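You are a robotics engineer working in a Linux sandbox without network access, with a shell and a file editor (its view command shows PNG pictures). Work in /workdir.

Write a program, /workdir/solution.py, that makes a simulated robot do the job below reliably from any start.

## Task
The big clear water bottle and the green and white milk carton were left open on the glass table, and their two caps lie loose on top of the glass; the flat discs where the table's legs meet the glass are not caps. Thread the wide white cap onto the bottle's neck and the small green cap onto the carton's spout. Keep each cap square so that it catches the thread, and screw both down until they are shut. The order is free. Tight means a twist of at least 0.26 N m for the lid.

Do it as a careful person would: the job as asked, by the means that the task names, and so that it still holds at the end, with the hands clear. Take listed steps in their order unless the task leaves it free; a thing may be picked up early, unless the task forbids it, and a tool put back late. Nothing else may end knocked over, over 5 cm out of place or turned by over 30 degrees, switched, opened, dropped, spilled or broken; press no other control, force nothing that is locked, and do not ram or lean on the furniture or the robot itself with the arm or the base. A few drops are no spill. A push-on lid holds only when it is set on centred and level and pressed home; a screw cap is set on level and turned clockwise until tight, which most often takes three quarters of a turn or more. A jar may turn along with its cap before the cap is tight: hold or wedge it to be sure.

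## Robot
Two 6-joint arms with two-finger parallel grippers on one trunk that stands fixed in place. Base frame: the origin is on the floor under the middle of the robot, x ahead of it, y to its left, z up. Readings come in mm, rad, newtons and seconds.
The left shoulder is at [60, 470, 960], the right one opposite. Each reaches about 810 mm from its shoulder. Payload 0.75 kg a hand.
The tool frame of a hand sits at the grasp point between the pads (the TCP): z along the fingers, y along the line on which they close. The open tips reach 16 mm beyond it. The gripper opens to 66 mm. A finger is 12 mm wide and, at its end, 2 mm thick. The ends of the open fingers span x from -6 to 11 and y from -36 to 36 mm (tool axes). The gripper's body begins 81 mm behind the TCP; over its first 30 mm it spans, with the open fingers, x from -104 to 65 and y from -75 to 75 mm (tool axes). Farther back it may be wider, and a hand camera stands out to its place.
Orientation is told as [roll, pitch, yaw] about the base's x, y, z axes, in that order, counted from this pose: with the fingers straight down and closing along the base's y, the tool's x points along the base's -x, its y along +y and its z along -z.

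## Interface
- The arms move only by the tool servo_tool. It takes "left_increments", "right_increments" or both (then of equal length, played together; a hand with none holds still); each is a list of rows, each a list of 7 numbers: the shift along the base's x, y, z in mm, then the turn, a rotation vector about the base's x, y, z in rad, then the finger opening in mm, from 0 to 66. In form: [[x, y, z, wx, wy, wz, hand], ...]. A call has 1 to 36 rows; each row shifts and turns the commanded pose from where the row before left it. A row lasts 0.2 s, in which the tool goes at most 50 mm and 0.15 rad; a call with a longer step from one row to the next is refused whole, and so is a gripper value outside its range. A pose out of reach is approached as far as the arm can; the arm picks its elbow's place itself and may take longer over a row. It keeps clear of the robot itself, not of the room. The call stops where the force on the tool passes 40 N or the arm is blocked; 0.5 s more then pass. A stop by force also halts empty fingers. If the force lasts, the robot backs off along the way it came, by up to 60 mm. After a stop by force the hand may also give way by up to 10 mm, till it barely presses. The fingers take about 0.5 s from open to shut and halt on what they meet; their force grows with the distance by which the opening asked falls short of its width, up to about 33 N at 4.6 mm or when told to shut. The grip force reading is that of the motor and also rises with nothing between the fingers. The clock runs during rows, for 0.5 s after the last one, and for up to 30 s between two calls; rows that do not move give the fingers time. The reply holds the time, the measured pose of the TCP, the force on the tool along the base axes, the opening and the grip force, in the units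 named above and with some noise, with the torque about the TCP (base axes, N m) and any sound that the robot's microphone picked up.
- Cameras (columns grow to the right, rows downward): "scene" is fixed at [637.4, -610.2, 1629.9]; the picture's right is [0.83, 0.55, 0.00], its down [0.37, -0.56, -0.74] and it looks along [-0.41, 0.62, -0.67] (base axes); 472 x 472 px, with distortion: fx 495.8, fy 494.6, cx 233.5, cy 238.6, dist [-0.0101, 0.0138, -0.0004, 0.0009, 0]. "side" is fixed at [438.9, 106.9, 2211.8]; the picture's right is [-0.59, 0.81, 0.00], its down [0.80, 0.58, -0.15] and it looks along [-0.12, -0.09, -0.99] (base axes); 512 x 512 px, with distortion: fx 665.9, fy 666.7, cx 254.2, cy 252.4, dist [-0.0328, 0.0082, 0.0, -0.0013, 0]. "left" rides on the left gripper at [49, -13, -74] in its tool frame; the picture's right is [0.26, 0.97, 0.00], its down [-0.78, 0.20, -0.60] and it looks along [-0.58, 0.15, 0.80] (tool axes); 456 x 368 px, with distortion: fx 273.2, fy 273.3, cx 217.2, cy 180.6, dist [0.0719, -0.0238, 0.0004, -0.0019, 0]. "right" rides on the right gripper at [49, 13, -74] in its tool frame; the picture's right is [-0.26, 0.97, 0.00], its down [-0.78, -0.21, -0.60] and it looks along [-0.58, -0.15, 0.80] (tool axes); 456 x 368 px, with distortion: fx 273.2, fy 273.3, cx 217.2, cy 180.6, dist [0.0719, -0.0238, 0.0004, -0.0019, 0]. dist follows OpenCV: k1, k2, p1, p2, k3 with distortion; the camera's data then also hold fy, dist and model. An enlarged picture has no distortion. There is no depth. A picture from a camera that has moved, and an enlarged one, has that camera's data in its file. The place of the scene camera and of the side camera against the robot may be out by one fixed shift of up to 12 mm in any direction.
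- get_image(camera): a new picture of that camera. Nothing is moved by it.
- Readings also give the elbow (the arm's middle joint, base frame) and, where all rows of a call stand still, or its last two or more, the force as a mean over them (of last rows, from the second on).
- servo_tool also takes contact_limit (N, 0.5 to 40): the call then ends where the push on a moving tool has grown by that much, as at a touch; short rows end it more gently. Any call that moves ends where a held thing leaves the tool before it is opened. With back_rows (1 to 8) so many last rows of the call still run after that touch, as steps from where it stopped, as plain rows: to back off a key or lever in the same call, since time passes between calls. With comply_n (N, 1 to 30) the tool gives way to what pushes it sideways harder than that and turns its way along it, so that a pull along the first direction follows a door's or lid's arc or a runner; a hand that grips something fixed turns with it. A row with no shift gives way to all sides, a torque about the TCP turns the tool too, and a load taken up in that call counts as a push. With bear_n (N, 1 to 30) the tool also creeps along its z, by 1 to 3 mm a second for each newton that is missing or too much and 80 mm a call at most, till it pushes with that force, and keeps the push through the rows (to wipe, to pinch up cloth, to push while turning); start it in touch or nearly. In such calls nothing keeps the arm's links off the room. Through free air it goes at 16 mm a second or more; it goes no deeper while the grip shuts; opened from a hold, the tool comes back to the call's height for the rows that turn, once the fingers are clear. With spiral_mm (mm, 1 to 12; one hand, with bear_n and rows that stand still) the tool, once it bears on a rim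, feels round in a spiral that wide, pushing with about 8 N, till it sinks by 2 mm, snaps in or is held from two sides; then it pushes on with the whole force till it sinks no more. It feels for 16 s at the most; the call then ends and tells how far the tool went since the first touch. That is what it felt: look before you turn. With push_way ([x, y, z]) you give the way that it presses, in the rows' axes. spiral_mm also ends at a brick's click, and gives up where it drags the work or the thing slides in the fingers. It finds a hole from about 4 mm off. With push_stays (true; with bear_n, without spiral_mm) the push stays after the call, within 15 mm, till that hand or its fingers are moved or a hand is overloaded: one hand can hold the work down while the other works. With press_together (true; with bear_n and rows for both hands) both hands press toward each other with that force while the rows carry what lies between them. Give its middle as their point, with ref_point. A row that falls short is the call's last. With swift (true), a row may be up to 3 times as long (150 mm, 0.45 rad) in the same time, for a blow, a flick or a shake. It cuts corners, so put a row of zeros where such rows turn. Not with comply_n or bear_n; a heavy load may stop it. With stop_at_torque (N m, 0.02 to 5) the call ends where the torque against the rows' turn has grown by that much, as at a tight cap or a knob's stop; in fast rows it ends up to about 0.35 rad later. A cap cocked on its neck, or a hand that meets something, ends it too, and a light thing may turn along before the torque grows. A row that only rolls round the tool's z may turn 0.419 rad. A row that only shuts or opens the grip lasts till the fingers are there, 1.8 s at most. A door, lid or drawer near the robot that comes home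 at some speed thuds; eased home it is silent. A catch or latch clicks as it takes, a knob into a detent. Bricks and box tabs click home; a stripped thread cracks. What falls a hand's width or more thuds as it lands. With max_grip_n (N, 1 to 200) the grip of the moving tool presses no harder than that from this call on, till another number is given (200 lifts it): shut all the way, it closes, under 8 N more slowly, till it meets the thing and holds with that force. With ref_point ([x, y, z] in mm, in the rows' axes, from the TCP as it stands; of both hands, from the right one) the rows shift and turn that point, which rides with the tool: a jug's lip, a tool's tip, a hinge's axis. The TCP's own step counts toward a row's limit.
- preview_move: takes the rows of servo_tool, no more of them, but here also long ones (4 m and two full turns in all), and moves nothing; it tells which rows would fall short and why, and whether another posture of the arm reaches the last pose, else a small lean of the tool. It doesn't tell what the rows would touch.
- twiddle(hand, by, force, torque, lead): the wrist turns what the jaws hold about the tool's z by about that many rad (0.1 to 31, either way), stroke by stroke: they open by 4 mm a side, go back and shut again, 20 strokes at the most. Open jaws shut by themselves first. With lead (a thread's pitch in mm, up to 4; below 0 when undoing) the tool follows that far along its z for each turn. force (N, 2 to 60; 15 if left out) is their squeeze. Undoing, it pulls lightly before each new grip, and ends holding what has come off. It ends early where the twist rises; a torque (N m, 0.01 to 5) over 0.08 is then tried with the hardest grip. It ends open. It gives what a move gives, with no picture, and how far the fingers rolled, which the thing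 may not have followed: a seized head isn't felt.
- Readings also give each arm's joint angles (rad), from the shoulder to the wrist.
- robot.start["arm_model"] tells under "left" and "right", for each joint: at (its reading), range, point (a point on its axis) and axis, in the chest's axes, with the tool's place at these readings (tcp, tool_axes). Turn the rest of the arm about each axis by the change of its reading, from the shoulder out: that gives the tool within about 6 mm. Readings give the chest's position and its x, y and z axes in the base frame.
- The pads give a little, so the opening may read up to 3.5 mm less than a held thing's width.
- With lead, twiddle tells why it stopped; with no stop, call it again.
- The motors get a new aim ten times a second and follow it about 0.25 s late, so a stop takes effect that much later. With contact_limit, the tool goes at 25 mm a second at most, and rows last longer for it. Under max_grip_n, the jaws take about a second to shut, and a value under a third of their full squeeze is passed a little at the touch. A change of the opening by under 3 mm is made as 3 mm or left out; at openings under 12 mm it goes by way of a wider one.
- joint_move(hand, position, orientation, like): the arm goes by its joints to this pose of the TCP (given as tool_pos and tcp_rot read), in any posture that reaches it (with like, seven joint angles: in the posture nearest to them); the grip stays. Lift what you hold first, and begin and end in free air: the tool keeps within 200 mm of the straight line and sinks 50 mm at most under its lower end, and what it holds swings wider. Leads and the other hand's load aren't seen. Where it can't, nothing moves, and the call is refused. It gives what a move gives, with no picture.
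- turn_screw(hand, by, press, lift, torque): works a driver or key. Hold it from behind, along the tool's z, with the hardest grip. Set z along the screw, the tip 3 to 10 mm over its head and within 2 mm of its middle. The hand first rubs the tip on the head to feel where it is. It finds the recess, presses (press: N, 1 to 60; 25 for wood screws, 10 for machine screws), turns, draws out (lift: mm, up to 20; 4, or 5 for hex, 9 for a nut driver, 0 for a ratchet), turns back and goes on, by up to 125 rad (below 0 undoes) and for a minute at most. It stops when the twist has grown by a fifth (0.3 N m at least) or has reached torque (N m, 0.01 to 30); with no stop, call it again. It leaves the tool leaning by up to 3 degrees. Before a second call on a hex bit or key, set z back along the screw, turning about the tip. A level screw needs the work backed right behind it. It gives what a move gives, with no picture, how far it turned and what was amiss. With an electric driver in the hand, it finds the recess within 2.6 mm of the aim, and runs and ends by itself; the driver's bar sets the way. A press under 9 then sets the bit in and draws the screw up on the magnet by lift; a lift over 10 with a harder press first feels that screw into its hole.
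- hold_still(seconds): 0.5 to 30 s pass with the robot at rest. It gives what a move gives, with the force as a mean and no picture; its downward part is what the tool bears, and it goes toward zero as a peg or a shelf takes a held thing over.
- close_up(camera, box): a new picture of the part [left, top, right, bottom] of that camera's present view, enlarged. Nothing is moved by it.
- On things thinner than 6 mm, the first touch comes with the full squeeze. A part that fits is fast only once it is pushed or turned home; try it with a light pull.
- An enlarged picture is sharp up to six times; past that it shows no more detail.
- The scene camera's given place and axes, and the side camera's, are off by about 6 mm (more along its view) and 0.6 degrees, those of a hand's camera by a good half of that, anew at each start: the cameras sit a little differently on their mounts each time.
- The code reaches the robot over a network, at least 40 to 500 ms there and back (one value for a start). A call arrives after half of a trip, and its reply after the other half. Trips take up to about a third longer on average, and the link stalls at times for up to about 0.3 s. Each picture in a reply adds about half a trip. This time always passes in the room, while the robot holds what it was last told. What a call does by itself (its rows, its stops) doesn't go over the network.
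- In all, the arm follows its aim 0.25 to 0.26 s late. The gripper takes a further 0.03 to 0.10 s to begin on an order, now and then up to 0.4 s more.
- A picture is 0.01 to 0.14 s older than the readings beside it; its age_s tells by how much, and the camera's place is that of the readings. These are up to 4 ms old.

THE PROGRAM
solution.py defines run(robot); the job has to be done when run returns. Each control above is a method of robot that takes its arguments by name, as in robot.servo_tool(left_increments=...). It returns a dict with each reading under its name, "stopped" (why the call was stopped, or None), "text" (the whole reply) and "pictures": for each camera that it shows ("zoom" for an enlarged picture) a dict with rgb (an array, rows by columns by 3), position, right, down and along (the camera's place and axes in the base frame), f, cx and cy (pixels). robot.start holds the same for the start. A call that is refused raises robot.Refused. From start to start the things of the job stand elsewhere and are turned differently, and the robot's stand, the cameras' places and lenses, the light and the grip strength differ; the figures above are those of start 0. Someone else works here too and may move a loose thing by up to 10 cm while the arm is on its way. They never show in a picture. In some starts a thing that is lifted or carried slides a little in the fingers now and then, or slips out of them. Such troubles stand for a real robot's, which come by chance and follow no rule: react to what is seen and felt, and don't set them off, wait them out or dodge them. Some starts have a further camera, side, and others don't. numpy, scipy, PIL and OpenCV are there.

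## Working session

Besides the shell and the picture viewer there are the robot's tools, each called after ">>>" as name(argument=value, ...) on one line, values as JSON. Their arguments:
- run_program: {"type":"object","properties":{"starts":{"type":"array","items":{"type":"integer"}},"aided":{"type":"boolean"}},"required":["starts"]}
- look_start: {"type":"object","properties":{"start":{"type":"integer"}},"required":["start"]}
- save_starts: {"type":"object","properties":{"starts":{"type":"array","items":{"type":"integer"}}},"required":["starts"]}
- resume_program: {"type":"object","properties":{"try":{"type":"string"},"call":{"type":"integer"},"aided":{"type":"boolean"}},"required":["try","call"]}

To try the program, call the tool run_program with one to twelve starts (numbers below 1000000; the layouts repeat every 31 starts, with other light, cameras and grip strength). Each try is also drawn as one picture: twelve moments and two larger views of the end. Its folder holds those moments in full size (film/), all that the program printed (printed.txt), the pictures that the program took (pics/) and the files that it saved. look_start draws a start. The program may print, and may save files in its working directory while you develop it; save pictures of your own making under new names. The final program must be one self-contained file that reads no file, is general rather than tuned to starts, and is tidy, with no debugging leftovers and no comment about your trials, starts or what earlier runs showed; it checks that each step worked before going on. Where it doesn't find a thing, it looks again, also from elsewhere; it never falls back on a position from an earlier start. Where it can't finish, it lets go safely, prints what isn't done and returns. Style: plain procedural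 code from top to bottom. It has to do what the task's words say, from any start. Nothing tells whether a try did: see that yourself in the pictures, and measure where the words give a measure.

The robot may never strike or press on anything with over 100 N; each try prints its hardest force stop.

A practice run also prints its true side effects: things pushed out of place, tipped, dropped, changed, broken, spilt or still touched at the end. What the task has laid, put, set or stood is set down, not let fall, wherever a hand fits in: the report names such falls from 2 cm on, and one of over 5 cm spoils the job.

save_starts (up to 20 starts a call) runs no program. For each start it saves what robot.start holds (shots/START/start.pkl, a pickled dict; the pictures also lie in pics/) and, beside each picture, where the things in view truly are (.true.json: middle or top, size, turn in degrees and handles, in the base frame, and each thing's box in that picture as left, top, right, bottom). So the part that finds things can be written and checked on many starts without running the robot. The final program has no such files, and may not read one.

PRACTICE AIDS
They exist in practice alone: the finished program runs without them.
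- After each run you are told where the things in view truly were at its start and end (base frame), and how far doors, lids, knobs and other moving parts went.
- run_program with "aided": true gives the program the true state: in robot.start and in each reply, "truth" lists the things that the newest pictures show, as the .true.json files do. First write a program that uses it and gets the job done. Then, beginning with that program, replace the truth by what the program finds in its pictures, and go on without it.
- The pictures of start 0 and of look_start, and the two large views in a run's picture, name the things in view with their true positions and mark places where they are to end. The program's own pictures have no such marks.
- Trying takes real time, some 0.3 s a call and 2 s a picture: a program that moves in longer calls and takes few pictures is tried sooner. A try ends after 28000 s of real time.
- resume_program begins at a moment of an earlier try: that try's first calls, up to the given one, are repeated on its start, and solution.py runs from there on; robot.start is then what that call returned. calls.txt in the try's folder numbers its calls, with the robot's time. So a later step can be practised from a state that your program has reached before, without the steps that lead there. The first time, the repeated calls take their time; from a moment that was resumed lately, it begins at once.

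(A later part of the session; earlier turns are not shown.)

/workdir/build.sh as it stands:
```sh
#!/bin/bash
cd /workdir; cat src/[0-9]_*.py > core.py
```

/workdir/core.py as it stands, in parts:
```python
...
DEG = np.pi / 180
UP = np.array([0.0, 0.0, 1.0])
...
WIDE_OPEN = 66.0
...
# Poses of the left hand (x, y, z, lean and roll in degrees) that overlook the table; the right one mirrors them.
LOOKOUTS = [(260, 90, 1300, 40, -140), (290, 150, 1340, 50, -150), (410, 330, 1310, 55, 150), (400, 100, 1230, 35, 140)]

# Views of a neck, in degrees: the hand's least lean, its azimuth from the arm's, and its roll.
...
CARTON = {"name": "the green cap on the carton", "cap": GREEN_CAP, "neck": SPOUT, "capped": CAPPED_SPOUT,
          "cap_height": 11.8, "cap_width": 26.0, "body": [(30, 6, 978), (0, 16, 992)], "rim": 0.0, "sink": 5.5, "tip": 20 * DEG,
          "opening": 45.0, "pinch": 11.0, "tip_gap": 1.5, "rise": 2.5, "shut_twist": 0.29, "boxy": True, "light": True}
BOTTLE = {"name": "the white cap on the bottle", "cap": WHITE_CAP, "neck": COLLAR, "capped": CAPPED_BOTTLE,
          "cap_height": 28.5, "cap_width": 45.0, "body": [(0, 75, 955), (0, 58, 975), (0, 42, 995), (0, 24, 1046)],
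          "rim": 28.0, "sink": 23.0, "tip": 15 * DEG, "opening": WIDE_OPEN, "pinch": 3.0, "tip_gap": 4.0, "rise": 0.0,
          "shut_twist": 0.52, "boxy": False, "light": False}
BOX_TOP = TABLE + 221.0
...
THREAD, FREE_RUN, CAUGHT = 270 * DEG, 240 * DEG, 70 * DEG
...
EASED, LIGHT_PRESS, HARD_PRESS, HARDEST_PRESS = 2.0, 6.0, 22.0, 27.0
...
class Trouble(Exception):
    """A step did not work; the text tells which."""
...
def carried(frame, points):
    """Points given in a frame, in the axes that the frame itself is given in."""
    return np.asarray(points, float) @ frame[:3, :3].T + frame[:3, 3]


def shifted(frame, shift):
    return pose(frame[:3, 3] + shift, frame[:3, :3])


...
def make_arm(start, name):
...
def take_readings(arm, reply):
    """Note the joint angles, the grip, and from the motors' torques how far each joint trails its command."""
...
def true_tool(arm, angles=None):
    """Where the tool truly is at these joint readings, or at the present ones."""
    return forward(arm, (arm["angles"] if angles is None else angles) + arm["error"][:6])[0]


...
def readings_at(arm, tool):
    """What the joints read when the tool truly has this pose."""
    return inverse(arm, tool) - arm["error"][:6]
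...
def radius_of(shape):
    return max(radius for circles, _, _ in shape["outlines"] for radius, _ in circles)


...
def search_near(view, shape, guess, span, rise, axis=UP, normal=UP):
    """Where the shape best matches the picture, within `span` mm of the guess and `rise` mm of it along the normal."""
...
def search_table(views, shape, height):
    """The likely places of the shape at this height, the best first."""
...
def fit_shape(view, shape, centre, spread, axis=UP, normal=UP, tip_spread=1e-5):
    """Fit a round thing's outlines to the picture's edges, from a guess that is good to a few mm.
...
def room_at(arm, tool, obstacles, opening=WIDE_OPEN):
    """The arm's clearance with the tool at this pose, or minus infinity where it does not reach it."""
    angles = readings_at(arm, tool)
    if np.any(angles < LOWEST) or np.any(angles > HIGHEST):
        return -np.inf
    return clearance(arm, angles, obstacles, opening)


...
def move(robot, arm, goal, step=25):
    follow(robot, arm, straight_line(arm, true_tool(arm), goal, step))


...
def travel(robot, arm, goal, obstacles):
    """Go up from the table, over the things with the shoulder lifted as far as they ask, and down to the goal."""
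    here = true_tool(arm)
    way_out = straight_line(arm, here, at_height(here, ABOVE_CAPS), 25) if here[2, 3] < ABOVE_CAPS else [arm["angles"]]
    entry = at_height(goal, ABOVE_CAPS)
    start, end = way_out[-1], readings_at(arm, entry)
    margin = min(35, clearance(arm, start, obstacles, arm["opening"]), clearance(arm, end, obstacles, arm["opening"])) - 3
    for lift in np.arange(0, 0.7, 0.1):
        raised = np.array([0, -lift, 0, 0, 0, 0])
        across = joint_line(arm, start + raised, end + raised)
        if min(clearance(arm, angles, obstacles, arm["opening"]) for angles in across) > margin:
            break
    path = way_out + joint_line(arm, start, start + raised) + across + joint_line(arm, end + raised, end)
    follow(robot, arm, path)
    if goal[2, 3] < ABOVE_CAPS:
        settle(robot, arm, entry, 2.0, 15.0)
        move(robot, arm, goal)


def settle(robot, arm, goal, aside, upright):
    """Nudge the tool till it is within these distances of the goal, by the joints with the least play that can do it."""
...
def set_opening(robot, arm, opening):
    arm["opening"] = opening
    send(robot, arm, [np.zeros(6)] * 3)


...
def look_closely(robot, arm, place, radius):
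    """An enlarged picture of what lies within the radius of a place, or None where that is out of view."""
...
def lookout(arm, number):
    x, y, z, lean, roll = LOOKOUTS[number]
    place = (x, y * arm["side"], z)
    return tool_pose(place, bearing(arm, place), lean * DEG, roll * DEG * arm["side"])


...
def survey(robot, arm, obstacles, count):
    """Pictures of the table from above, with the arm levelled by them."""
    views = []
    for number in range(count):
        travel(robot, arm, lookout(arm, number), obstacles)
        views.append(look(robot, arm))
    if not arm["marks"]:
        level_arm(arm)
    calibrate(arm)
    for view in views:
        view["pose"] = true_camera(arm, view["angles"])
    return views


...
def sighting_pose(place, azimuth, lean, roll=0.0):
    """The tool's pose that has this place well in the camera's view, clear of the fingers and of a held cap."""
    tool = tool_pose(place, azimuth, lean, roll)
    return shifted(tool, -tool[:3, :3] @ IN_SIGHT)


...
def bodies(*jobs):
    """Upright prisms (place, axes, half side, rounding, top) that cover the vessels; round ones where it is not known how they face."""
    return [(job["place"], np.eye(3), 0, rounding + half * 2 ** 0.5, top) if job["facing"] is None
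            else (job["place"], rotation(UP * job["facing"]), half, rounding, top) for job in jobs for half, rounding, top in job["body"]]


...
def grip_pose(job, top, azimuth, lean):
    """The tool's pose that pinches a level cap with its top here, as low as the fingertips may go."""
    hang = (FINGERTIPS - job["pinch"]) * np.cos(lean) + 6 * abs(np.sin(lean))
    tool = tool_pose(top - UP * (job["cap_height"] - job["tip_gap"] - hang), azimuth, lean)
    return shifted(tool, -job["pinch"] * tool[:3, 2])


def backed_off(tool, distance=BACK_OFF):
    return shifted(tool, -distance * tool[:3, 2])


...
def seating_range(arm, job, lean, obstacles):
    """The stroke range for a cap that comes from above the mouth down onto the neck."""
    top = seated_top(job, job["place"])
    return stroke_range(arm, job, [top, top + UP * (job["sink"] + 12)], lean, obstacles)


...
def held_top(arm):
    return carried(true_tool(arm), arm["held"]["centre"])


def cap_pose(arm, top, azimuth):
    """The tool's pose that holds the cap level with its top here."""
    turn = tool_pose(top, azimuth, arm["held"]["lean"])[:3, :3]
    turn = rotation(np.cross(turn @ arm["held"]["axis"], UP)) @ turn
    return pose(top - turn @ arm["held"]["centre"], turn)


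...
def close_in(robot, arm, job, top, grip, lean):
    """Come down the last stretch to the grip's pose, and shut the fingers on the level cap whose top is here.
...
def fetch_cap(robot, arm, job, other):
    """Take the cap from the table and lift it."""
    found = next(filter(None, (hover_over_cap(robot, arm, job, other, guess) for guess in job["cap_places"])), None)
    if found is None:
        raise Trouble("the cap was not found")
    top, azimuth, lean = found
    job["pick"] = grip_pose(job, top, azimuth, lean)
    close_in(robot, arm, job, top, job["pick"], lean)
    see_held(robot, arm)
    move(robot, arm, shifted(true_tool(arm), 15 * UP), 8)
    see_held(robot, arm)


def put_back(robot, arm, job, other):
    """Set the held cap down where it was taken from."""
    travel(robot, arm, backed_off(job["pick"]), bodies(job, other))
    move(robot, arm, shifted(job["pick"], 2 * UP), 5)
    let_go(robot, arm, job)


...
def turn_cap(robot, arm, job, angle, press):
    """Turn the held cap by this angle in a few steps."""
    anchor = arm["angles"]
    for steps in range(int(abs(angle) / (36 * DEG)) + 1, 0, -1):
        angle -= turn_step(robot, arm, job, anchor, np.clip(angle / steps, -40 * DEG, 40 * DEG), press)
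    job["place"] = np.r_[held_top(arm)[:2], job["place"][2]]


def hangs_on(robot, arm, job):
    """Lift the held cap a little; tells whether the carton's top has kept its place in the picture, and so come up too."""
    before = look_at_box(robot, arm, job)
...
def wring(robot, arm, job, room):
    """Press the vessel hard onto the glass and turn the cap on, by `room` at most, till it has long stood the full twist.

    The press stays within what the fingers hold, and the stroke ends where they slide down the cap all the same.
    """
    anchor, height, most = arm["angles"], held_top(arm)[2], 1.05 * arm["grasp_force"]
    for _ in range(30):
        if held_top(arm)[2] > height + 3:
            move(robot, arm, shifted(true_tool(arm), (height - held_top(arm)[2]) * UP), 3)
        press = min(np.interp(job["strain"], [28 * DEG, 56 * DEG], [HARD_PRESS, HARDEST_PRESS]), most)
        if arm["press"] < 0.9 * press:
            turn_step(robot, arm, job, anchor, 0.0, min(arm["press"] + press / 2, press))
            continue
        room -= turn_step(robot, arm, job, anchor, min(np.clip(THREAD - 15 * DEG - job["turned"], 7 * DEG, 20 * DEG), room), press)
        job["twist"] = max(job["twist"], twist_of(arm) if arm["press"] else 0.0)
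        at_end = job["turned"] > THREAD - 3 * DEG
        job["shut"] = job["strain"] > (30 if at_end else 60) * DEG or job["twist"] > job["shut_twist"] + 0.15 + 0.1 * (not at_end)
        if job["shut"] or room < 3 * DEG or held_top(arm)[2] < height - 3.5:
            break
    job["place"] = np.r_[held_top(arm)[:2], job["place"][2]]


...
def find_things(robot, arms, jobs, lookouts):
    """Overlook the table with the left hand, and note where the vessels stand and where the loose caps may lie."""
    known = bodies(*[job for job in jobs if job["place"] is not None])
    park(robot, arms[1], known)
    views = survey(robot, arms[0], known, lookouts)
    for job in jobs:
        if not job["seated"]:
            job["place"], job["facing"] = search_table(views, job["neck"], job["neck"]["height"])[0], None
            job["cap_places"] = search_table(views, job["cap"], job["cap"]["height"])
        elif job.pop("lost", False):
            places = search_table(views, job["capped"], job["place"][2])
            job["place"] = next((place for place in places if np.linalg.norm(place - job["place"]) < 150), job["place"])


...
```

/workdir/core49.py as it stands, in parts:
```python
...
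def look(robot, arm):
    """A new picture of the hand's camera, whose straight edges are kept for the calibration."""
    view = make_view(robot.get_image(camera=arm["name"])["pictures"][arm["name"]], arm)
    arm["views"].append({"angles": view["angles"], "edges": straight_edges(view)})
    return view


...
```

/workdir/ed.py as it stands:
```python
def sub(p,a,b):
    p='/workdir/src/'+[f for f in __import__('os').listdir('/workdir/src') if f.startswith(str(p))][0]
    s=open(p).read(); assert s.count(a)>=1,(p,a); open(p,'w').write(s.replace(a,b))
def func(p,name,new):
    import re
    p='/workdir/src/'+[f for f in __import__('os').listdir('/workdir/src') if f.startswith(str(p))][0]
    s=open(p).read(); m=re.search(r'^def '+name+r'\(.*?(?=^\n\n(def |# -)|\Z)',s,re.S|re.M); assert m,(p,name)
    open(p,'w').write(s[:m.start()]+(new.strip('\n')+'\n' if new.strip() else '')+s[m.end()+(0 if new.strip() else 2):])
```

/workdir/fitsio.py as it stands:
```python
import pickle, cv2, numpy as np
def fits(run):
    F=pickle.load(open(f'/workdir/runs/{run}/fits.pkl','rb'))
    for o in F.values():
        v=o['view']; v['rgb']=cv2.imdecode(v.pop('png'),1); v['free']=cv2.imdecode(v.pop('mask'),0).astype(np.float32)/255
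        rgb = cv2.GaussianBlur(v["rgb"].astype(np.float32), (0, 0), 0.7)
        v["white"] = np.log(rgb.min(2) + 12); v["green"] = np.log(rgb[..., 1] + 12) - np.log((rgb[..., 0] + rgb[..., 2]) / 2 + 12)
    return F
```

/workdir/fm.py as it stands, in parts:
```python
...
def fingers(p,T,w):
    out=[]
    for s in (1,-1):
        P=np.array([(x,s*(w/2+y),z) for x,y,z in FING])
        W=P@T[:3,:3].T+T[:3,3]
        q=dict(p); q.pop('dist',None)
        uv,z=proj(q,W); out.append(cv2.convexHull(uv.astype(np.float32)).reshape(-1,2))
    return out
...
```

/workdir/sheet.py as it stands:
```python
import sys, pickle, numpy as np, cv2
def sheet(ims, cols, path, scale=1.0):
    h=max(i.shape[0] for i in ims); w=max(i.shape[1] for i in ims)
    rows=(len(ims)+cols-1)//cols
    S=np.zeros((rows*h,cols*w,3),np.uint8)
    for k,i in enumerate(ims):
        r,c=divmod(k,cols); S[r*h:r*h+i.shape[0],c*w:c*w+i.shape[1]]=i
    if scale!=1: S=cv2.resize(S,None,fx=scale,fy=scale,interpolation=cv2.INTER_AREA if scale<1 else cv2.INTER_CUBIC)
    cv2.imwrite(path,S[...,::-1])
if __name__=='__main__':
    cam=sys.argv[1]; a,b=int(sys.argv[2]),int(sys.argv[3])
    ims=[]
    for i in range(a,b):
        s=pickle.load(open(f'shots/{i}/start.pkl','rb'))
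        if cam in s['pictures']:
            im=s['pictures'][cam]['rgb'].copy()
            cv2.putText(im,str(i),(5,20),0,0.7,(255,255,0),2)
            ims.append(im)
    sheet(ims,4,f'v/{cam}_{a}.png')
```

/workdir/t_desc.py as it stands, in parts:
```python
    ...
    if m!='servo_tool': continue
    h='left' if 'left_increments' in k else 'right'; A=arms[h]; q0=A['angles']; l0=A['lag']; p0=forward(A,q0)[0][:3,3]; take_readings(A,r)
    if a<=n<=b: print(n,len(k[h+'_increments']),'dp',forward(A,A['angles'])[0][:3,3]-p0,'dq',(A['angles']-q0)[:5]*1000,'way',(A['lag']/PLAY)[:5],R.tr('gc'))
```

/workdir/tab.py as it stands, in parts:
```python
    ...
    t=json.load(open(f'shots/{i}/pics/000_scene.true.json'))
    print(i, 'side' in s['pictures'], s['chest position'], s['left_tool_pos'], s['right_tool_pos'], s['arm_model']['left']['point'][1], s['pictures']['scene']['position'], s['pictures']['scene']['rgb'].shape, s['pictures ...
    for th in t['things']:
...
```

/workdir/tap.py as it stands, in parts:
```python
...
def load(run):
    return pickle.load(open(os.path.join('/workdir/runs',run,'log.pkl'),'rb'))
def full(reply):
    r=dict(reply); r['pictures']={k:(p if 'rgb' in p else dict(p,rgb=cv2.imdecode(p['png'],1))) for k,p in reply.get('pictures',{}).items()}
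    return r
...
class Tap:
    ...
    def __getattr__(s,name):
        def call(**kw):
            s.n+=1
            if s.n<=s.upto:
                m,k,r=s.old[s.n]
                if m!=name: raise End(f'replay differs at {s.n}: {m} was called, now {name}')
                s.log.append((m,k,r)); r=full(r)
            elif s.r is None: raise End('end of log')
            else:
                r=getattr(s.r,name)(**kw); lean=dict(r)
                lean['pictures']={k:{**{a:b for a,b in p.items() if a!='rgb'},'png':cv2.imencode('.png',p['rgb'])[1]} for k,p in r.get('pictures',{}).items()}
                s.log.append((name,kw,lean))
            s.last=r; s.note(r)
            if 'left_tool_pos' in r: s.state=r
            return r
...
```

```bash
cd /workdir && sed -n 122,131p runs/049_start80/dbg.txt | cut -c1-200; sed -n 146,175p runs/049_start80/dbg.txt | cut -c1-200; cat > t_c4.py <<'E'
from tap import *
L=load('049_start80')
ims=[]
for i,(m,k,r) in enumerate(L):
    if 294<=i<=304 or 340<=i<=356:
        print(i,m,{a:b for a,b in k.items() if 'incr' not in a},r.get('left_tool_pos'),r.get('left_tcp_rot'),r.get('right_tool_pos'))
        r=full(r)
        for c,p in r.get('pictures',{}).items():
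            if c in('zoom',) or m=='get_image':
                im=cv2.resize(p['rgb'],(456,368)); cv2.putText(im,str(i),(5,30),0,1,(255,255,0),2); ims.append(im)
from sheet import sheet
sheet(ims[:12],4,'t.png')
E
python3 t_c4.py
```

```text
[259|444] found [(array([396., 208., 988.]), [[288.0, 46.0]]), (array([ 446.,   48., 1011.]), [[310.0, -186.0]])] gc[397, 209, 981] y-105 t0 carton[397, 209, 866] y-150 t0 wc[310, -180, 764] y-90 t0 b
[259|444] plan left -0.5 270 45
[259|444] plan right -3.4 120 50
[262|450] measure 1011 ok [ 446.2   49.4 1011.9] [0.2 1.4 1.3] m0.73 s1.00
[265|455] measure 1011 ok [ 445.1   50.2 1011.2] [-1.1  0.8 -0.3] m0.93 s1.00
[268|462] measure 1011 ok [ 446.    49.4 1011.3] [ 0.3 -0.3 -0.2] m0.83 s1.00
[271|467] measure 1011 ok [ 445.9   50.2 1011.6] [0.1 0.6 0.2] m0.97 s1.00
[274|470] measure 1011 ok [ 445.5   49.9 1011.7] [-0.2  0.2  0.3] m0.83 s1.00
[274|470] neck [ 445.58   49.66 1011.53] err [-0.5 -0.2  0.2  0.6 -0.3  1.8  0.  -0.2  0. ] [-3.7  1.4 -0.6]
[274|470] plan left -0.5 270 45
[327|576] measure 1011 ok [ 442.9   54.3 1012.6] [-3.1  6.3  2. ] m0.73 s1.00
[330|580] measure 1011 ok [ 446.6   52.9 1011. ] [ 1.9 -0.5  0.1] m0.61 s1.00
[333|588] measure 1011 ok [ 444.5   53.1 1011. ] [0.3 1.2 0.2] m0.73 s1.00
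[336|592] measure 1011 ok [ 441.6   54.1 1010. ] [-1.4  0.6 -0.8] m0.82 s1.00
[339|596] measure 1011 ok [ 441.7   54.2 1010.6] [ 0.1 -0.  -0.2] m0.77 s1.00
[339|596] neck [ 441.81   54.24 1010.89] err [-0.3 -0.1 -0.1  2.   1.2 -0.2 -0.  -0.2 -0. ] [-0.3  1.5  3. ]
[339|596] plan right -4.2 100 50
[341|600] measure 778 NO
[344|603] measure 778 ok [ 310.3 -184.2  778.8] [-5.7  7.8  0.6] m0.78 s1.00
[347|605] measure 778 ok [ 312.4 -183.2  779.1] [ 0.4  0.3 -0.1] m0.76 s1.00
[353|613] held [-9.3 -0.6 -4.9] [-0.77  0.   -0.64] scale 1.000 fit [0. 0. 0.] [ 0.1 -0.5] m0.87 43.8 32.3
[355|614] held [-9.3 -0.6 -4.9] [-0.77  0.   -0.64] scale 1.000 fit [-0.   0.1 -0.3] [-0.3  0.3] m0.84 43.8 31.4
[355|614] FETCH_CAP  [ 441.8   54.2 1010.9] tw 0.00 rel -4 turned 0 along 0 wc[318, -185, 781] y-86 t1 bottle[448, 51, 894] y85 t0
[357|619] held [-9.3 -0.6 -4.9] [-0.77  0.   -0.64] scale 1.000 fit [-0.3 -0.8 -0.5] [ 0.9 -0.2] m0.73 43.5 30.9
[358|619] measure 1011 ok [ 442.6   54.1 1010.7] [ 0.7 -0.1 -0.2] m0.77 s1.00
[361|625]   move [ -4.7 -10.3  28.1] wc[443, 43, 1058] y-115 t15 bottle[448, 51, 894] y85 t0
[364|629]   move [-0.6 -3.9 15.7] wc[447, 49, 1045] y-116 t14 bottle[448, 51, 894] y85 t0
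[366|634] SEATED rel 0 turned 0 along 0 wc[448, 52, 1030] y-115 t0 bottle[448, 52, 894] y85 t0
[367|637]   step 26/25 press 6 [ 443.7   52.6 1045.7] [ -6. -14.   4.] e0.97 tw -0.19 strain 0 rel 21 turned 26 along 0 wc[447, 49, 1031] y-141 t0 bottle[447, 48, 894] y80 t0
[368|639]   step 24/24 press 6 [ 443.    58.5 1046.1] [-10. -22.  -2.] e0.68 tw -0.10 strain 0 rel 40 turned 50 along 0 wc[446, 56, 1031] y-165 t1 bottle[445, 54, 895] y75 t1
[368|639] TURN_CAP  [ 443.    58.5 1045.3] tw 0.00 rel 40 turned 50 along 0 wc[446, 56, 1031] y-165 t1 bottle[445, 54, 895] y75 t1
[368|639] plan_strokes [69.  9. 55.]
[371|644] LET_GO  [ 443.    58.5 1045.3] tw 0.00 rel 39 turned 50 along 0 wc[444, 52, 1030] y-164 t0 bottle[444, 52, 894] y75 t0
[373|648] measure 1042 ok [ 441.8   58.3 1044.3] [-1.1 -0.2  0.5] m0.68 s1.00
[385|662] settle False 8 [ 0.98 -0.62 -0.84] [-0.58  0.31 -0.14]
[386|664] REGRIP  [ 441.8   58.3 1044.3] tw 0.00 rel 38 turned 50 along 0 wc[445, 52, 1030] y-163 t0 bottle[444, 51, 894] y75 t0
[387|667]   step 30/30 press 6 [ 443.    58.5 1043.6] [ -9. -15.   8.] e1.03 tw -0.03 strain 0 rel 67 turned 80 along 0 wc[444, 53, 1030] y167 t0 bottle[444, 53, 894] y74 t0
[388|669]   step 31/30 press 6 [ 444.2   56.7 1043.5] [ -9. -24.   0.] e0.59 tw -0.16 strain 0 rel 98 turned 111 along 0 wc[444, 53, 1029] y136 t0 bottle[444, 53, 894] y74 t0
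[388|669] TURN_CAP  [ 444.2   56.7 1044.3] tw 0.00 rel 98 turned 111 along 0 wc[444, 53, 1029] y136 t0 bottle[444, 53, 894] y74 t0
[388|669] plan_strokes [69.  9. 55.]
294 servo_tool {} [312.2, -176.3, 771.1] [-0.044, -0.793, -1.513] [299.9, -470.5, 1158.6]
295 close_up {'camera': 'left', 'box': [56, 31, 372, 286]} None None None
296 servo_tool {} [312.7, -176.7, 786.1] [-0.04, -0.787, -1.515] [299.9, -470.5, 1158.6]
297 close_up {'camera': 'left', 'box': [46, 30, 372, 293]} None None None
298 servo_tool {} [312.4, -176.9, 786.6] [-0.042, -0.789, -1.514] [299.9, -470.5, 1158.6]
299 servo_tool {} [311.9, -177.4, 787.2] [-0.042, -0.792, -1.517] [299.9, -470.5, 1158.6]
300 servo_tool {} [388.9, 50.3, 1114.5] [-0.012, -0.801, 0.002] [299.9, -470.5, 1158.6]
301 close_up {'camera': 'left', 'box': [45, 30, 372, 294]} None None None
302 servo_tool {} [389.3, 49.0, 1146.8] [-0.005, -0.799, -0.003] [299.9, -470.5, 1158.6]
303 servo_tool {} [311.1, -142.4, 1004.0] [-0.047, -0.777, -1.515] [299.9, -470.5, 1158.6]
304 servo_tool {} [312.9, -141.7, 803.5] [-0.044, -0.787, -1.51] [299.9, -470.5, 1158.6]
340 servo_tool {} [293.8, 468.7, 1168.0] [-0.009, -0.026, 0.042] [324.8, -232.0, 1008.0]
341 get_image {'camera': 'right'} None None None
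342 servo_tool {} [293.7, 468.7, 1168.0] [-0.009, -0.026, 0.042] [319.5, -231.5, 791.0]
343 get_image {'camera': 'right'} None None None
344 close_up {'camera': 'right', 'box': [58, 0, 376, 256]} None None None
345 servo_tool {} [293.7, 468.7, 1168.1] [-0.009, -0.026, 0.042] [314.3, -223.1, 793.8]
346 get_image {'camera': 'right'} None None None
347 close_up {'camera': 'right', 'box': [100, 28, 337, 219]} None None None
348 servo_tool {} [293.6, 468.7, 1168.1] [-0.008, -0.026, 0.044] [309.5, -199.7, 769.2]
349 servo_tool {} [293.6, 468.7, 1168.1] [-0.008, -0.026, 0.044] [308.5, -196.6, 768.4]
350 servo_tool {} [293.6, 468.7, 1168.2] [-0.008, -0.026, 0.044] [305.7, -190.2, 763.6]
351 servo_tool {} [293.6, 468.7, 1168.2] [-0.008, -0.026, 0.044] [306.3, -190.0, 762.7]
352 servo_tool {} [293.5, 468.7, 1168.2] [-0.008, -0.026, 0.044] [307.6, -188.9, 762.6]
353 close_up {'camera': 'right', 'box': [59, 67, 371, 318]} None None None
354 servo_tool {} [293.5, 468.8, 1168.3] [-0.008, -0.026, 0.044] [308.3, -189.3, 779.3]
355 close_up {'camera': 'right', 'box': [59, 69, 368, 318]} None None None
356 servo_tool {} [293.4, 468.8, 1168.3] [-0.008, -0.026, 0.044] [418.0, -8.8, 1080.4]
```

View /workdir/t.png

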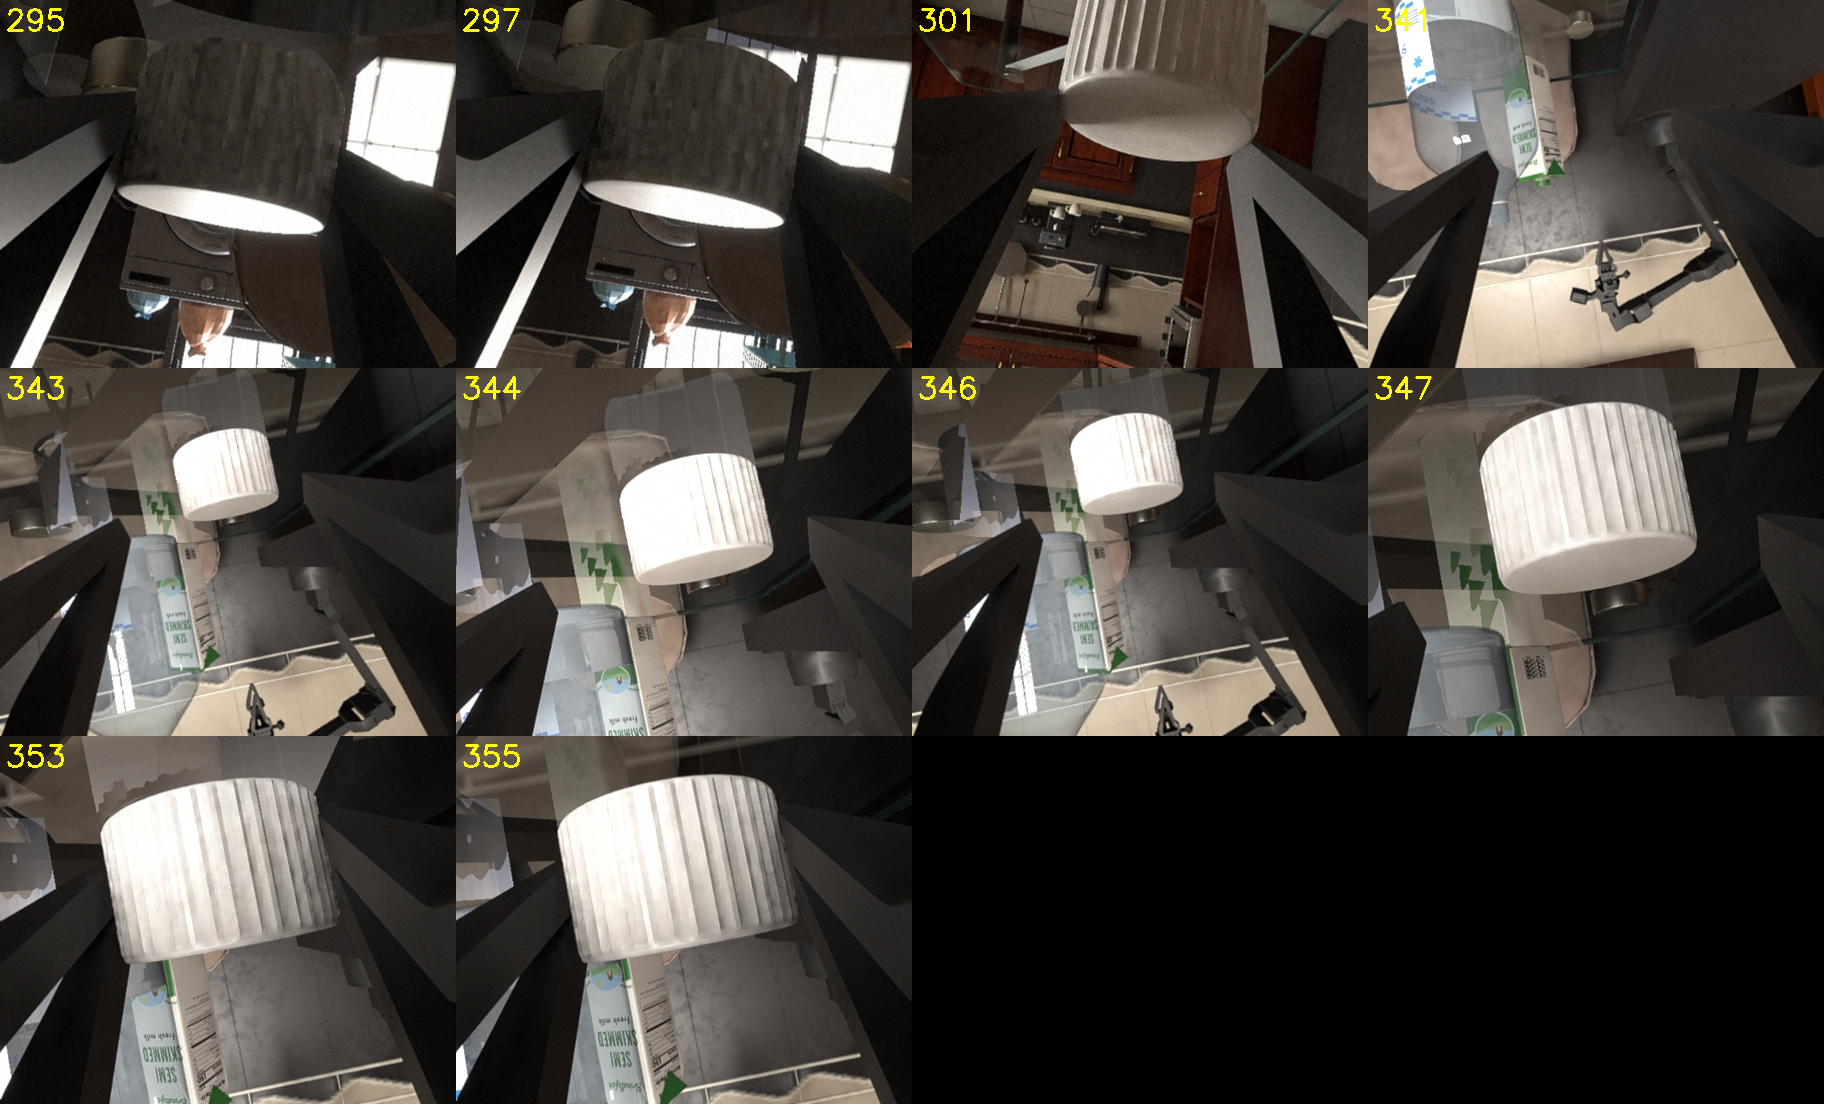

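```bash
cd /workdir && cat > t_c5.py <<'E'
from tap import *
from core import *
R=Tap(None,'049_start80'); L=R.old
arm=make_arm(R.start,'left'); arm['error'][:6]=np.array([-0.5,-0.2,0.2,0.6,-0.3,1.8])*DEG
for i in (299,300,302):
    take_readings(arm,L[i][2]); print(i,arm['angles'],true_tool(arm)[:3,3],L[i][2]['text'][:300].replace('\n',' | '),len(L[i][1]['left_increments']))
job=dict(BOTTLE,place=np.array([445.6,49.7,1011.5]),facing=None); other=dict(CARTON,place=np.array([396,208,988.]),facing=None)
f,l,e=seating_range(arm,job,45*DEG,bodies(other)); print(f/DEG,l/DEG,e)
for az in (f,(f+l)/2):
    T=sighting_pose(job['place']+28/3*UP,az,45*DEG); print(T[:3,3],readings_at(arm,T),room_at(arm,T,bodies(job,other),44))
rows=np.array(L[300][1]['left_increments']); print(rows[:,:3].sum(0)+L[299][2]['left_tool_pos']); print(rows)
E
python3 t_c5.py
```

```text
299 [-1.11  1.27  0.73 -0.71  0.52  0.94] [ 307.54 -179.11  788.03] time_s: 500.1 | left_tool_pos: [311.9, -177.4, 787.2] | left_tcp_rot: [-0.042, -0.792, -1.517] | left_force: [10.2, -16.9, -2.4] | left_mean force: [9.39, -17.11, -3.12] | left_moment: [0.16, 0.03, -0.13] | left_width: 44.2 | left_grasp_force: 31.9 | left_joint angles: [1.107, 1.07, 0.0, 0.929, 0.709, 0.517, -0.941 3
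300 [-1.15  0.55  0.92  0.73  1.34 -1.2 ] [ 386.43   48.04 1116.7 ] time_s: 506.0 | left_tool_pos: [388.9, 50.3, 1114.5] | left_tcp_rot: [-0.012, -0.801, 0.002] | left_force: [10.1, -20.3, 7.1] | left_mean force: [10.69, -20.76, 6.9] | left_moment: [-0.25, -0.05, -0.26] | left_width: 44.2 | left_grasp_force: 31.6 | left_joint angles: [1.152, 0.349, 0.0, 1.115, -0.731, 1.342, 1.196] 26
302 [-1.15  0.58  0.76  0.72  1.44 -1.11] [ 386.87   46.94 1149.06] time_s: 508.9 | left_tool_pos: [389.3, 49.0, 1146.8] | left_tcp_rot: [-0.005, -0.799, -0.003] | left_force: [-9.3, 21.8, -13.5] | left_mean force: [-9.45, 21.41, -12.89] | left_moment: [-0.23, -0.27, -0.2] | left_width: 44.2 | left_grasp_force: 31.5 | left_joint angles: [1.154, 0.382, 0.0, 0.955, -0.717, 1.443, 1.1 10
-2.4654873631570733 -107.46548736315707 1.3137945945182723
[ 384.14   52.35 1093.67] [-1.14  0.52  1.02  0.71  1.28 -1.24] 47.66855764009549
[ 410.28  100.07 1093.67] [-0.75  0.24  1.41 -0.22  0.74  0.27] 47.66855764009573
[ 383.01   64.34 1097.68]
[[ 1.14 -1.31 39.01 -0.02 -0.01 -0.    0.  ]
 [ 0.74 -1.51 29.88 -0.01 -0.01 -0.    0.  ]
 [-0.58  1.14 24.63  0.   -0.   -0.    0.  ]
 [-0.6   1.16 24.62  0.   -0.   -0.    0.  ]
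 [-0.62  1.18 24.62  0.   -0.   -0.    0.  ]
 [-0.63  1.21 24.6   0.   -0.   -0.    0.  ]
 [-0.65  1.24 24.58  0.   -0.   -0.    0.  ]
 [-0.68  1.29 24.65  0.   -0.   -0.    0.  ]
 [ 0.59 -1.27 -4.22  0.04  0.02 -0.    0.  ]
 [ 0.    0.    0.    0.    0.    0.    0.  ]
 [ 3.8  17.4  23.03  0.03  0.02  0.1   0.  ]
 [ 5.72 14.89  0.67  0.05  0.03  0.11  0.  ]
 [ 6.01 15.86  1.6   0.04  0.02  0.11  0.  ]
 [ 6.23 16.74  2.58  0.04  0.01  0.12  0.  ]
 [ 6.35 17.52  3.6   0.03  0.01  0.12  0.  ]
 [ 6.39 18.21  4.66  0.02 -0.    0.12  0.  ]
 [ 6.34 18.8   5.73  0.01 -0.01  0.13  0.  ]
 [ 6.19 19.28  6.8   0.   -0.02  0.13  0.  ]
 [ 5.95 19.66  7.87 -0.   -0.02  0.13  0.  ]
 [ 5.61 19.93  8.92 -0.01 -0.03  0.12  0.  ]
 [ 5.17 20.09  9.93 -0.02 -0.04  0.12  0.  ]
 [ 4.64 20.15 10.9  -0.03 -0.05  0.12  0.  ]
 [ 4.01 20.1  11.8  -0.04 -0.06  0.11  0.  ]
 [ 0.    0.    0.    0.    0.    0.    0.  ]
 [ 0.    0.    0.    0.    0.    0.    0.  ]
 [ 0.    0.    0.    0.    0.    0.    0.  ]]
```

```bash
cd /workdir && python3 - <<'E'
from ed import *
sub(0,'''LOOKOUTS = [(260, 90, 1300, 40, -140), (290, 150, 1340, 50, -150), (410, 330, 1310, 55, 150), (400, 100, 1230, 35, 140)]''',
'''LOOKOUTS = [(260, 90, 1300, 40, -140), (290, 150, 1340, 50, -150), (410, 330, 1310, 55, 150),
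            (240, 440, 1330, 40, 160), (270, 420, 1350, 50, -160)]''')
sub(4,'''        settle(robot, arm, entry, 2.0, 15.0)
        move(robot, arm, goal)
''','''        settle(robot, arm, entry, 2.0, 15.0)
    if np.linalg.norm(true_tool(arm)[:3, 3] - goal[:3, 3]) > 12:
        move(robot, arm, goal)
''')
sub(5,'''        travel(robot, arm, lookout(arm, number), obstacles)
        views.append''','''        travel(robot, arm, lookout(arm, number), obstacles)
        if not arm["held"] and arm["opening"] < WIDE_OPEN:
            set_opening(robot, arm, WIDE_OPEN)
        views.append''')
E
grep -n "ABOVE_CAPS" core.py | head -20; cat t_held2.py
```

```text
39:ABOVE_CAPS = 1010.0
619:    way_out = straight_line(arm, here, at_height(here, ABOVE_CAPS), 25) if here[2, 3] < ABOVE_CAPS else [arm["angles"]]
620:    entry = at_height(goal, ABOVE_CAPS)
630:    if goal[2, 3] < ABOVE_CAPS:
785:    way = [grip] + [at_height(hover, height) for height in np.linspace(hover[2, 3], ABOVE_CAPS, 6)]
915:    travel(robot, arm, at_height(backed_off(grip_pose(job, guess, azimuth, lean)), ABOVE_CAPS), bodies(job, other))
import pickle, cv2, numpy as np, sys, glob
from core import *
import core
np.set_printoptions(precision=1,suppress=True,linewidth=200)
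def search(view, shape, guess, span, rise, axis, normal, pen):
    blur = max(0.6 * pixel_scale(view, guess), 0.8)
    directions = {measure: edge_directions(view, measure, blur) for _, measure, _ in shape["outlines"]}
    ray = (guess - view["pose"][:3, 3]) / np.linalg.norm(guess - view["pose"][:3, 3])
    offsets = square_grid(np.arange(-span, span + 0.1, 0.7), *view["pose"][:3, :2].T)
    middles = guess + np.linspace(-span, span, 11)[:, None] * ray
    scores = np.array([outline_scores(view, shape, middle, offsets, axis, directions) for middle in middles])
    places = middles[:, None] + offsets
    scores*=1-pen*((places-guess)**2).sum(2)/span**2
    scores[np.abs((places - guess)@normal) > rise] = -np.inf
    k=np.unravel_index(scores.argmax(), scores.shape)
    far=np.linalg.norm(np.cross(places-places[k],ray),axis=2)>2.0
    return places[k],scores[k],scores[far].max()
for f in sorted(glob.glob('v/fits_036*.pkl')):
    F=pickle.load(open(f,'rb'))
    for n,o in F.items():
        if len(o['a'])<2: continue
        v=o['view']; v['free'][:]=1; sh=getattr(core,o['shape']); axis=o['a'][1]
        s=1 if o['shape']=='GREEN_CAP' or 'start2' in f else -1
        ty=v['pose'][:3,:3]@np.array([0.97,0.2*s,0.15*s]); ty/=np.linalg.norm(ty)
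        out=f'{f[11:17]} {n:3} {o["shape"][0]}'
        s2=dict(sh,reversed=0.6)
        for step in (0.06,0.12,0.25):
            core.EDGE_STEP=step
            p,a,b=search(v,s2,o['guess'],7,2.0,axis,ty,0.08)
            fit=fit_shape(v,s2,p,axis,0.04)
            out+=f' | {a:.2f} x{a/b:.2f} {(fit["centre"]-o["guess"])@v["pose"][:3,:3]} m{fit["match"]:.2f} t{np.linalg.norm(np.cross(fit["axis"],axis))/DEG:.1f}'
        print(out)
```

```bash
cd /workdir && python3 - <<'E'
from ed import *
func(7,'see_held','''
def fit_held(robot, arm, span):
    """Fit the held cap in a new picture, within `span` mm of where it was; it can slide and tip only along the pads."""
    held, tool = arm["held"], true_tool(arm)
    view = look_closely(robot, arm, held_top(arm) - 5 * UP, 1.25 * radius_of(held["shape"]) + span + 5)
    view["free"][:] = 1
    camera, axis, closing = view["pose"][:3, 3], tool[:3, :3] @ held["axis"], tool[:3, 1]
    expected = camera + (held_top(arm) - camera) / held.get("scale", 1.0)
    rise, spread = (0.4, 0.05) if "scale" in held else (2.0, 2.0)
    found = search_near(view, dict(held["shape"], reversed=0.6), expected, span, rise, axis, closing)
    if "scale" in held:
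        found -= closing * (closing @ (found - expected))
    return dict(fit_shape(view, held["shape"], found, spread, axis, closing, 0.04), camera=camera, expected=expected)


def see_held(robot, arm):
    """Check the held cap in a picture, and note where it lies in the fingers.

    The first picture is taken while the cap still stands at its known height, which gives the scale for the later ones.
    """
    held, first, tool = arm["held"], "scale" not in arm["held"], true_tool(arm)
    fit = fit_held(robot, arm, 7)
    if not first and fit["match"] < 0.5:
        fit = max(fit, fit_held(robot, arm, 18), key=lambda choice: choice["match"])
    if fit["match"] < 0.3 or abs(arm["width"] - held["width"]) > 4:
        raise Trouble("the cap is not in the fingers")
    camera, expected, ray = fit["camera"], fit["expected"], fit["centre"] - fit["camera"]
    if first:
        held["scale"] = 1 + np.clip((expected[2] - fit["centre"][2]) * ray[2] / (ray[2] ** 2 + 70 ** 2), -0.02, 0.02)
    tipped = not first and np.linalg.norm(np.cross(fit["axis"], tool[:3, :3] @ held["axis"])) > 3 * DEG
    if first or tipped or np.linalg.norm(np.cross(expected - camera, ray)) > 0.6 * np.linalg.norm(ray):
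        held["centre"] = carried(np.linalg.inv(tool), camera + held["scale"] * ray)
    if tipped:
        held["axis"] = fit["axis"] @ tool[:3, :3]
''')
E
./build.sh; cat > t_c6.py <<'E'
from fitsio import *
from core import *
import core,glob
np.set_printoptions(precision=1,suppress=True,linewidth=200)
for d in sorted(glob.glob('runs/04[79]_*')):
    F=fits(d[5:])
    for n,o in F.items():
        if len(o['a'])<3 or o['a'][0]!=0.4: continue
        v=o['view']; v['free'][:]=1; _,axis,closing=o['a']; sh=dict(o['shape']); sh.pop('reversed'); out=f"{d[5:]} {n} {'W' if 'bright' in sh else 'G'}"
        for span in (7,18):
            p=search_near(v,o['shape'],o['guess'],span,0.4,axis,closing); p-=closing*(closing@(p-o['guess']))
            f=fit_shape(v,sh,p,0.05,axis,closing,0.04); out+=f" | {f['centre']-o['guess']} m{f['match']:.2f} s{f['seen']:.2f} t{np.linalg.norm(np.cross(f['axis'],axis))/DEG:.1f}"
        print(out)
E
python3 t_c6.py
```

```text
047_start62 38 G | [-0.  -0.   0.1] m0.90 s1.00 t0.4 | [0.  0.  0.1] m0.90 s1.00 t0.4
047_start62 40 G | [-0.1  0.1 -0.2] m0.80 s1.00 t0.4 | [-0.1  0.1 -0.2] m0.80 s1.00 t0.4
047_start62 172 G | [-0.  0. -0.] m0.90 s1.00 t1.2 | [-0.   0.1 -0. ] m0.91 s1.00 t1.2
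047_start62 174 G | [ 0.1  0.1 -0.2] m0.67 s1.00 t1.1 | [ 0.   0.1 -0.2] m0.69 s1.00 t1.2
047_start64 38 G | [0.1 0.4 0.2] m0.78 s1.00 t0.4 | [0.1 0.4 0.2] m0.77 s1.00 t0.4
047_start64 41 G | [ 0.4 -0.6  0.6] m0.71 s1.00 t0.3 | [ 0.4 -0.6  0.7] m0.70 s1.00 t0.3
047_start64 68 G | [ 0.6 -0.9  0.8] m0.59 s1.00 t0.8 | [ 0.6 -0.8  0.7] m0.60 s1.00 t0.7
047_start64 146 G | [-0.   0.   0.1] m0.78 s1.00 t0.8 | [-0.   0.   0.1] m0.78 s1.00 t0.8
047_start64 148 G | [-0.1  0.   0.1] m0.81 s1.00 t0.8 | [-0.1  0.   0.1] m0.81 s1.00 t0.8
047_start66 38 G | [-0. -0.  0.] m0.90 s1.00 t0.2 | [-0. -0.  0.] m0.90 s1.00 t0.2
047_start66 40 G | [-0.1  0.1 -0.3] m0.78 s1.00 t0.9 | [-0.1  0.1 -0.3] m0.79 s1.00 t0.9
047_start66 220 G | [ 0.  -0.  -0.1] m0.73 s1.00 t0.7 | [ 0.  -0.  -0.1] m0.72 s1.00 t0.6
047_start66 222 G | [-0.1  0.   0.1] m0.72 s1.00 t1.0 | [-0.1  0.   0.1] m0.73 s1.00 t1.0
047_start68 42 G | [ 0.  -0.1 -0. ] m0.86 s1.00 t0.3 | [ 0. -0. -0.] m0.86 s1.00 t0.2
047_start68 45 G | [-0.3  0.2 -0.5] m0.64 s1.00 t0.5 | [-0.2  0.2 -0.5] m0.66 s1.00 t0.5
047_start68 161 G | [ 0.  -0.1 -0.1] m0.78 s1.00 t0.1 | [ 0.  -0.1 -0.1] m0.77 s1.00 t0.1
047_start68 163 G | [-0.3  0.1  0.3] m0.66 s1.00 t1.1 | [-0.2  0.1  0.3] m0.68 s1.00 t1.1
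047_start69 44 G | [ 0.  -0.   0.1] m0.94 s1.00 t0.3 | [ 0.  -0.   0.1] m0.96 s1.00 t0.3
047_start69 46 G | [-0.1  0.2 -0. ] m0.93 s1.00 t0.4 | [-0.1  0.1 -0. ] m0.94 s1.00 t0.4
047_start69 155 G | [-0.   0.  -0.1] m0.88 s1.00 t0.4 | [-0.   0.  -0.1] m0.89 s1.00 t0.4
047_start69 157 G | [-0.2 -0.6 -1.3] m0.51 s1.00 t1.5 | [-0.2 -0.6 -1.3] m0.52 s1.00 t1.5
047_start69 165 G | [ 0.   0.1 -0.2] m0.51 s1.00 t1.2 | [ 0.   0.1 -0.2] m0.52 s1.00 t1.3
047_start70 38 G | [0.  0.  0.1] m0.81 s1.00 t0.1 | [-0. -0.  0.] m0.82 s1.00 t0.1
047_start70 41 G | [-0.1  0.1 -1.8] m0.89 s1.00 t0.6 | [-0.1  0.1 -1.8] m0.88 s1.00 t0.5
047_start70 154 G | [-0.  0.  0.] m0.93 s1.00 t0.6 | [-0.  0.  0.] m0.89 s1.00 t0.6
047_start70 156 G | [-0.1 -0.2 -4.5] m0.71 s1.00 t1.1 | [-0.1 -0.2 -4.5] m0.68 s1.00 t1.0
049_start64 98 G | [0.  0.2 0.5] m0.81 s1.00 t0.7 | [0.  0.2 0.5] m0.82 s1.00 t0.7
049_start64 103 G | [ 4.6 -6.3  0.5] m0.12 s1.00 t0.0 | [ 15.2 -20.9   9.2] m0.22 s0.54 t0.0
049_start64 146 G | [-0.  0.  0.] m0.81 s1.00 t0.3 | [-0.  0.  0.] m0.81 s1.00 t0.3
049_start64 149 G | [ 0.4 -0.6 -2.8] m0.80 s1.00 t0.5 | [ 0.4 -0.6 -2.7] m0.80 s1.00 t0.5
049_start64 167 G | [ 0.2 -0.3 -0.3] m0.81 s1.00 t0.3 | [ 0.2 -0.3 -0.2] m0.83 s1.00 t0.4
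049_start64 305 W | [ 0.1 -0.1 -0. ] m0.81 s1.00 t0.3 | [ 0.  -0.1 -0. ] m0.81 s1.00 t0.3
049_start64 309 W | [-0.8  0.4 -1.6] m0.20 s1.00 t0.1 | [  6.9  -3.8 -12. ] m0.11 s1.00 t0.2
049_start64 347 W | [ 0.  -0.  -0.1] m0.66 s1.00 t0.2 | [-0.  0. -0.] m0.67 s1.00 t0.0
049_start64 349 W | [-0.1  0.   0. ] m0.67 s1.00 t0.1 | [-0.1  0.   0. ] m0.68 s1.00 t0.1
049_start74 145 W | [-0.  0.  0.] m0.72 s1.00 t0.5 | [-0.  0.  0.] m0.72 s1.00 t0.5
049_start74 149 W | [ 0.2 -0.1  0.8] m0.19 s1.00 t0.2 | [  2.9  -1.7 -16.4] m0.32 s0.79 t0.2
049_start74 193 W | [ 0.  -0.  -0.1] m0.72 s1.00 t0.3 | [ 0. -0. -0.] m0.72 s1.00 t0.4
049_start74 195 W | [-0.  0.  0.] m0.62 s1.00 t0.3 | [-0.  0.  0.] m0.62 s1.00 t0.4
049_start80 98 G | [-0.   0.   0.1] m0.87 s1.00 t0.2 | [-0.   0.1  0.2] m0.87 s1.00 t0.2
049_start80 103 G | [-3.2  5.2 -5.8] m0.09 s1.00 t0.0 | [  8.9 -14.1 -13.2] m0.17 s0.66 t0.1
049_start80 144 G | [0. 0. 0.] m0.88 s1.00 t0.2 | [-0. -0.  0.] m0.88 s1.00 t0.2
049_start80 147 G | [-0.1  0.2 -0.2] m0.83 s1.00 t0.4 | [-0.1  0.2 -0.3] m0.84 s1.00 t0.4
049_start80 160 G | [-0.1  0.1 -0.2] m0.92 s1.00 t0.2 | [-0.1  0.1 -0.2] m0.92 s1.00 t0.2
049_start80 297 W | [-0.  -0.6  0.4] m0.59 s1.00 t0.7 | [-0.  -0.6  0.4] m0.59 s1.00 t0.7
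049_start80 301 W | [-0.5  0.  -0.7] m0.30 s1.00 t1.5 | [  0.9   0.2 -18. ] m0.67 s0.63 t2.3
049_start80 355 W | [-0.   0.1 -0.3] m0.84 s1.00 t0.2 | [-0.   0.1 -0.3] m0.82 s1.00 t0.2
049_start80 357 W | [-0.3 -0.8 -0.5] m0.73 s1.00 t0.0 | [-0.3 -0.8 -0.5] m0.73 s1.00 t0.0
```

```bash
cd /workdir && python3 - <<'E'
from ed import *
sub(7,'''    job["pick"] = grip_pose(job, top, azimuth, lean)
    close_in(robot, arm, job, top, job["pick"], lean)
''','''    job["pick"] = top, azimuth
    close_in(robot, arm, job, top, grip_pose(job, top, azimuth, lean), lean)
''')
sub(7,'''    travel(robot, arm, backed_off(job["pick"]), bodies(job, other))
    move(robot, arm, shifted(job["pick"], 2 * UP), 5)
''','''    top, azimuth = job["pick"]
    goal = cap_pose(arm, top + 2 * UP, azimuth)
    travel(robot, arm, backed_off(goal), bodies(job, other))
    move(robot, arm, goal, 5)
''')
sub(8,'''        press = min(np.interp(job["strain"], [28 * DEG, 56 * DEG], [HARD_PRESS, HARDEST_PRESS]), most)''',
'''        press = min(np.interp(job["strain"] / job["hardest_at"], [0.5, 1.0], [HARD_PRESS, HARDEST_PRESS]), most)''')
sub(8,'''            break
    job["place"] = np.r_[held_top(arm)[:2], job["place"][2]]


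def tighten''','''            break
    if job["shut"] and not job["boxy"]:
        job["along"] += np.clip(job["turned"] - THREAD, 0, 20 * DEG)
    job["place"] = np.r_[held_top(arm)[:2], job["place"][2]]


def tighten''')
sub(0,'''"shut_twist": 0.29, "boxy": True''','''"shut_twist": 0.29, "hardest_at": 18 * DEG, "boxy": True''')
sub(0,'''"shut_twist": 0.52, "boxy": False''','''"shut_twist": 0.52, "hardest_at": 56 * DEG, "boxy": False''')
sub(9,'''            job["place"], job["facing"] = search_table(views, job["neck"], job["neck"]["height"])[0], None
''','''            places = search_table(views, job["neck"], job["neck"]["height"])
            if len(places) == 1:
                job.update(place=places[0], facing=None)
            elif job["place"] is None:
                raise Trouble("a vessel's neck is not clearly seen")
''')
E
./build.sh; sed -n '/^def find_things/,/^def close_vessel/p' core.py
```

```text
def find_things(robot, arms, jobs, lookouts):
    """Overlook the table with the left hand, and note where the vessels stand and where the loose caps may lie."""
    known = bodies(*[job for job in jobs if job["place"] is not None])
    park(robot, arms[1], known)
    views = survey(robot, arms[0], known, lookouts)
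    for job in jobs:
        if not job["seated"]:
            places = search_table(views, job["neck"], job["neck"]["height"])
            if len(places) == 1:
                job.update(place=places[0], facing=None)
            elif job["place"] is None:
                raise Trouble("a vessel's neck is not clearly seen")
            job["cap_places"] = search_table(views, job["cap"], job["cap"]["height"])
        elif job.pop("lost", False):
            places = search_table(views, job["capped"], job["place"][2])
            job["place"] = next((place for place in places if np.linalg.norm(place - job["place"]) < 150), job["place"])


def close_vessel(robot, arms, job, other):
```

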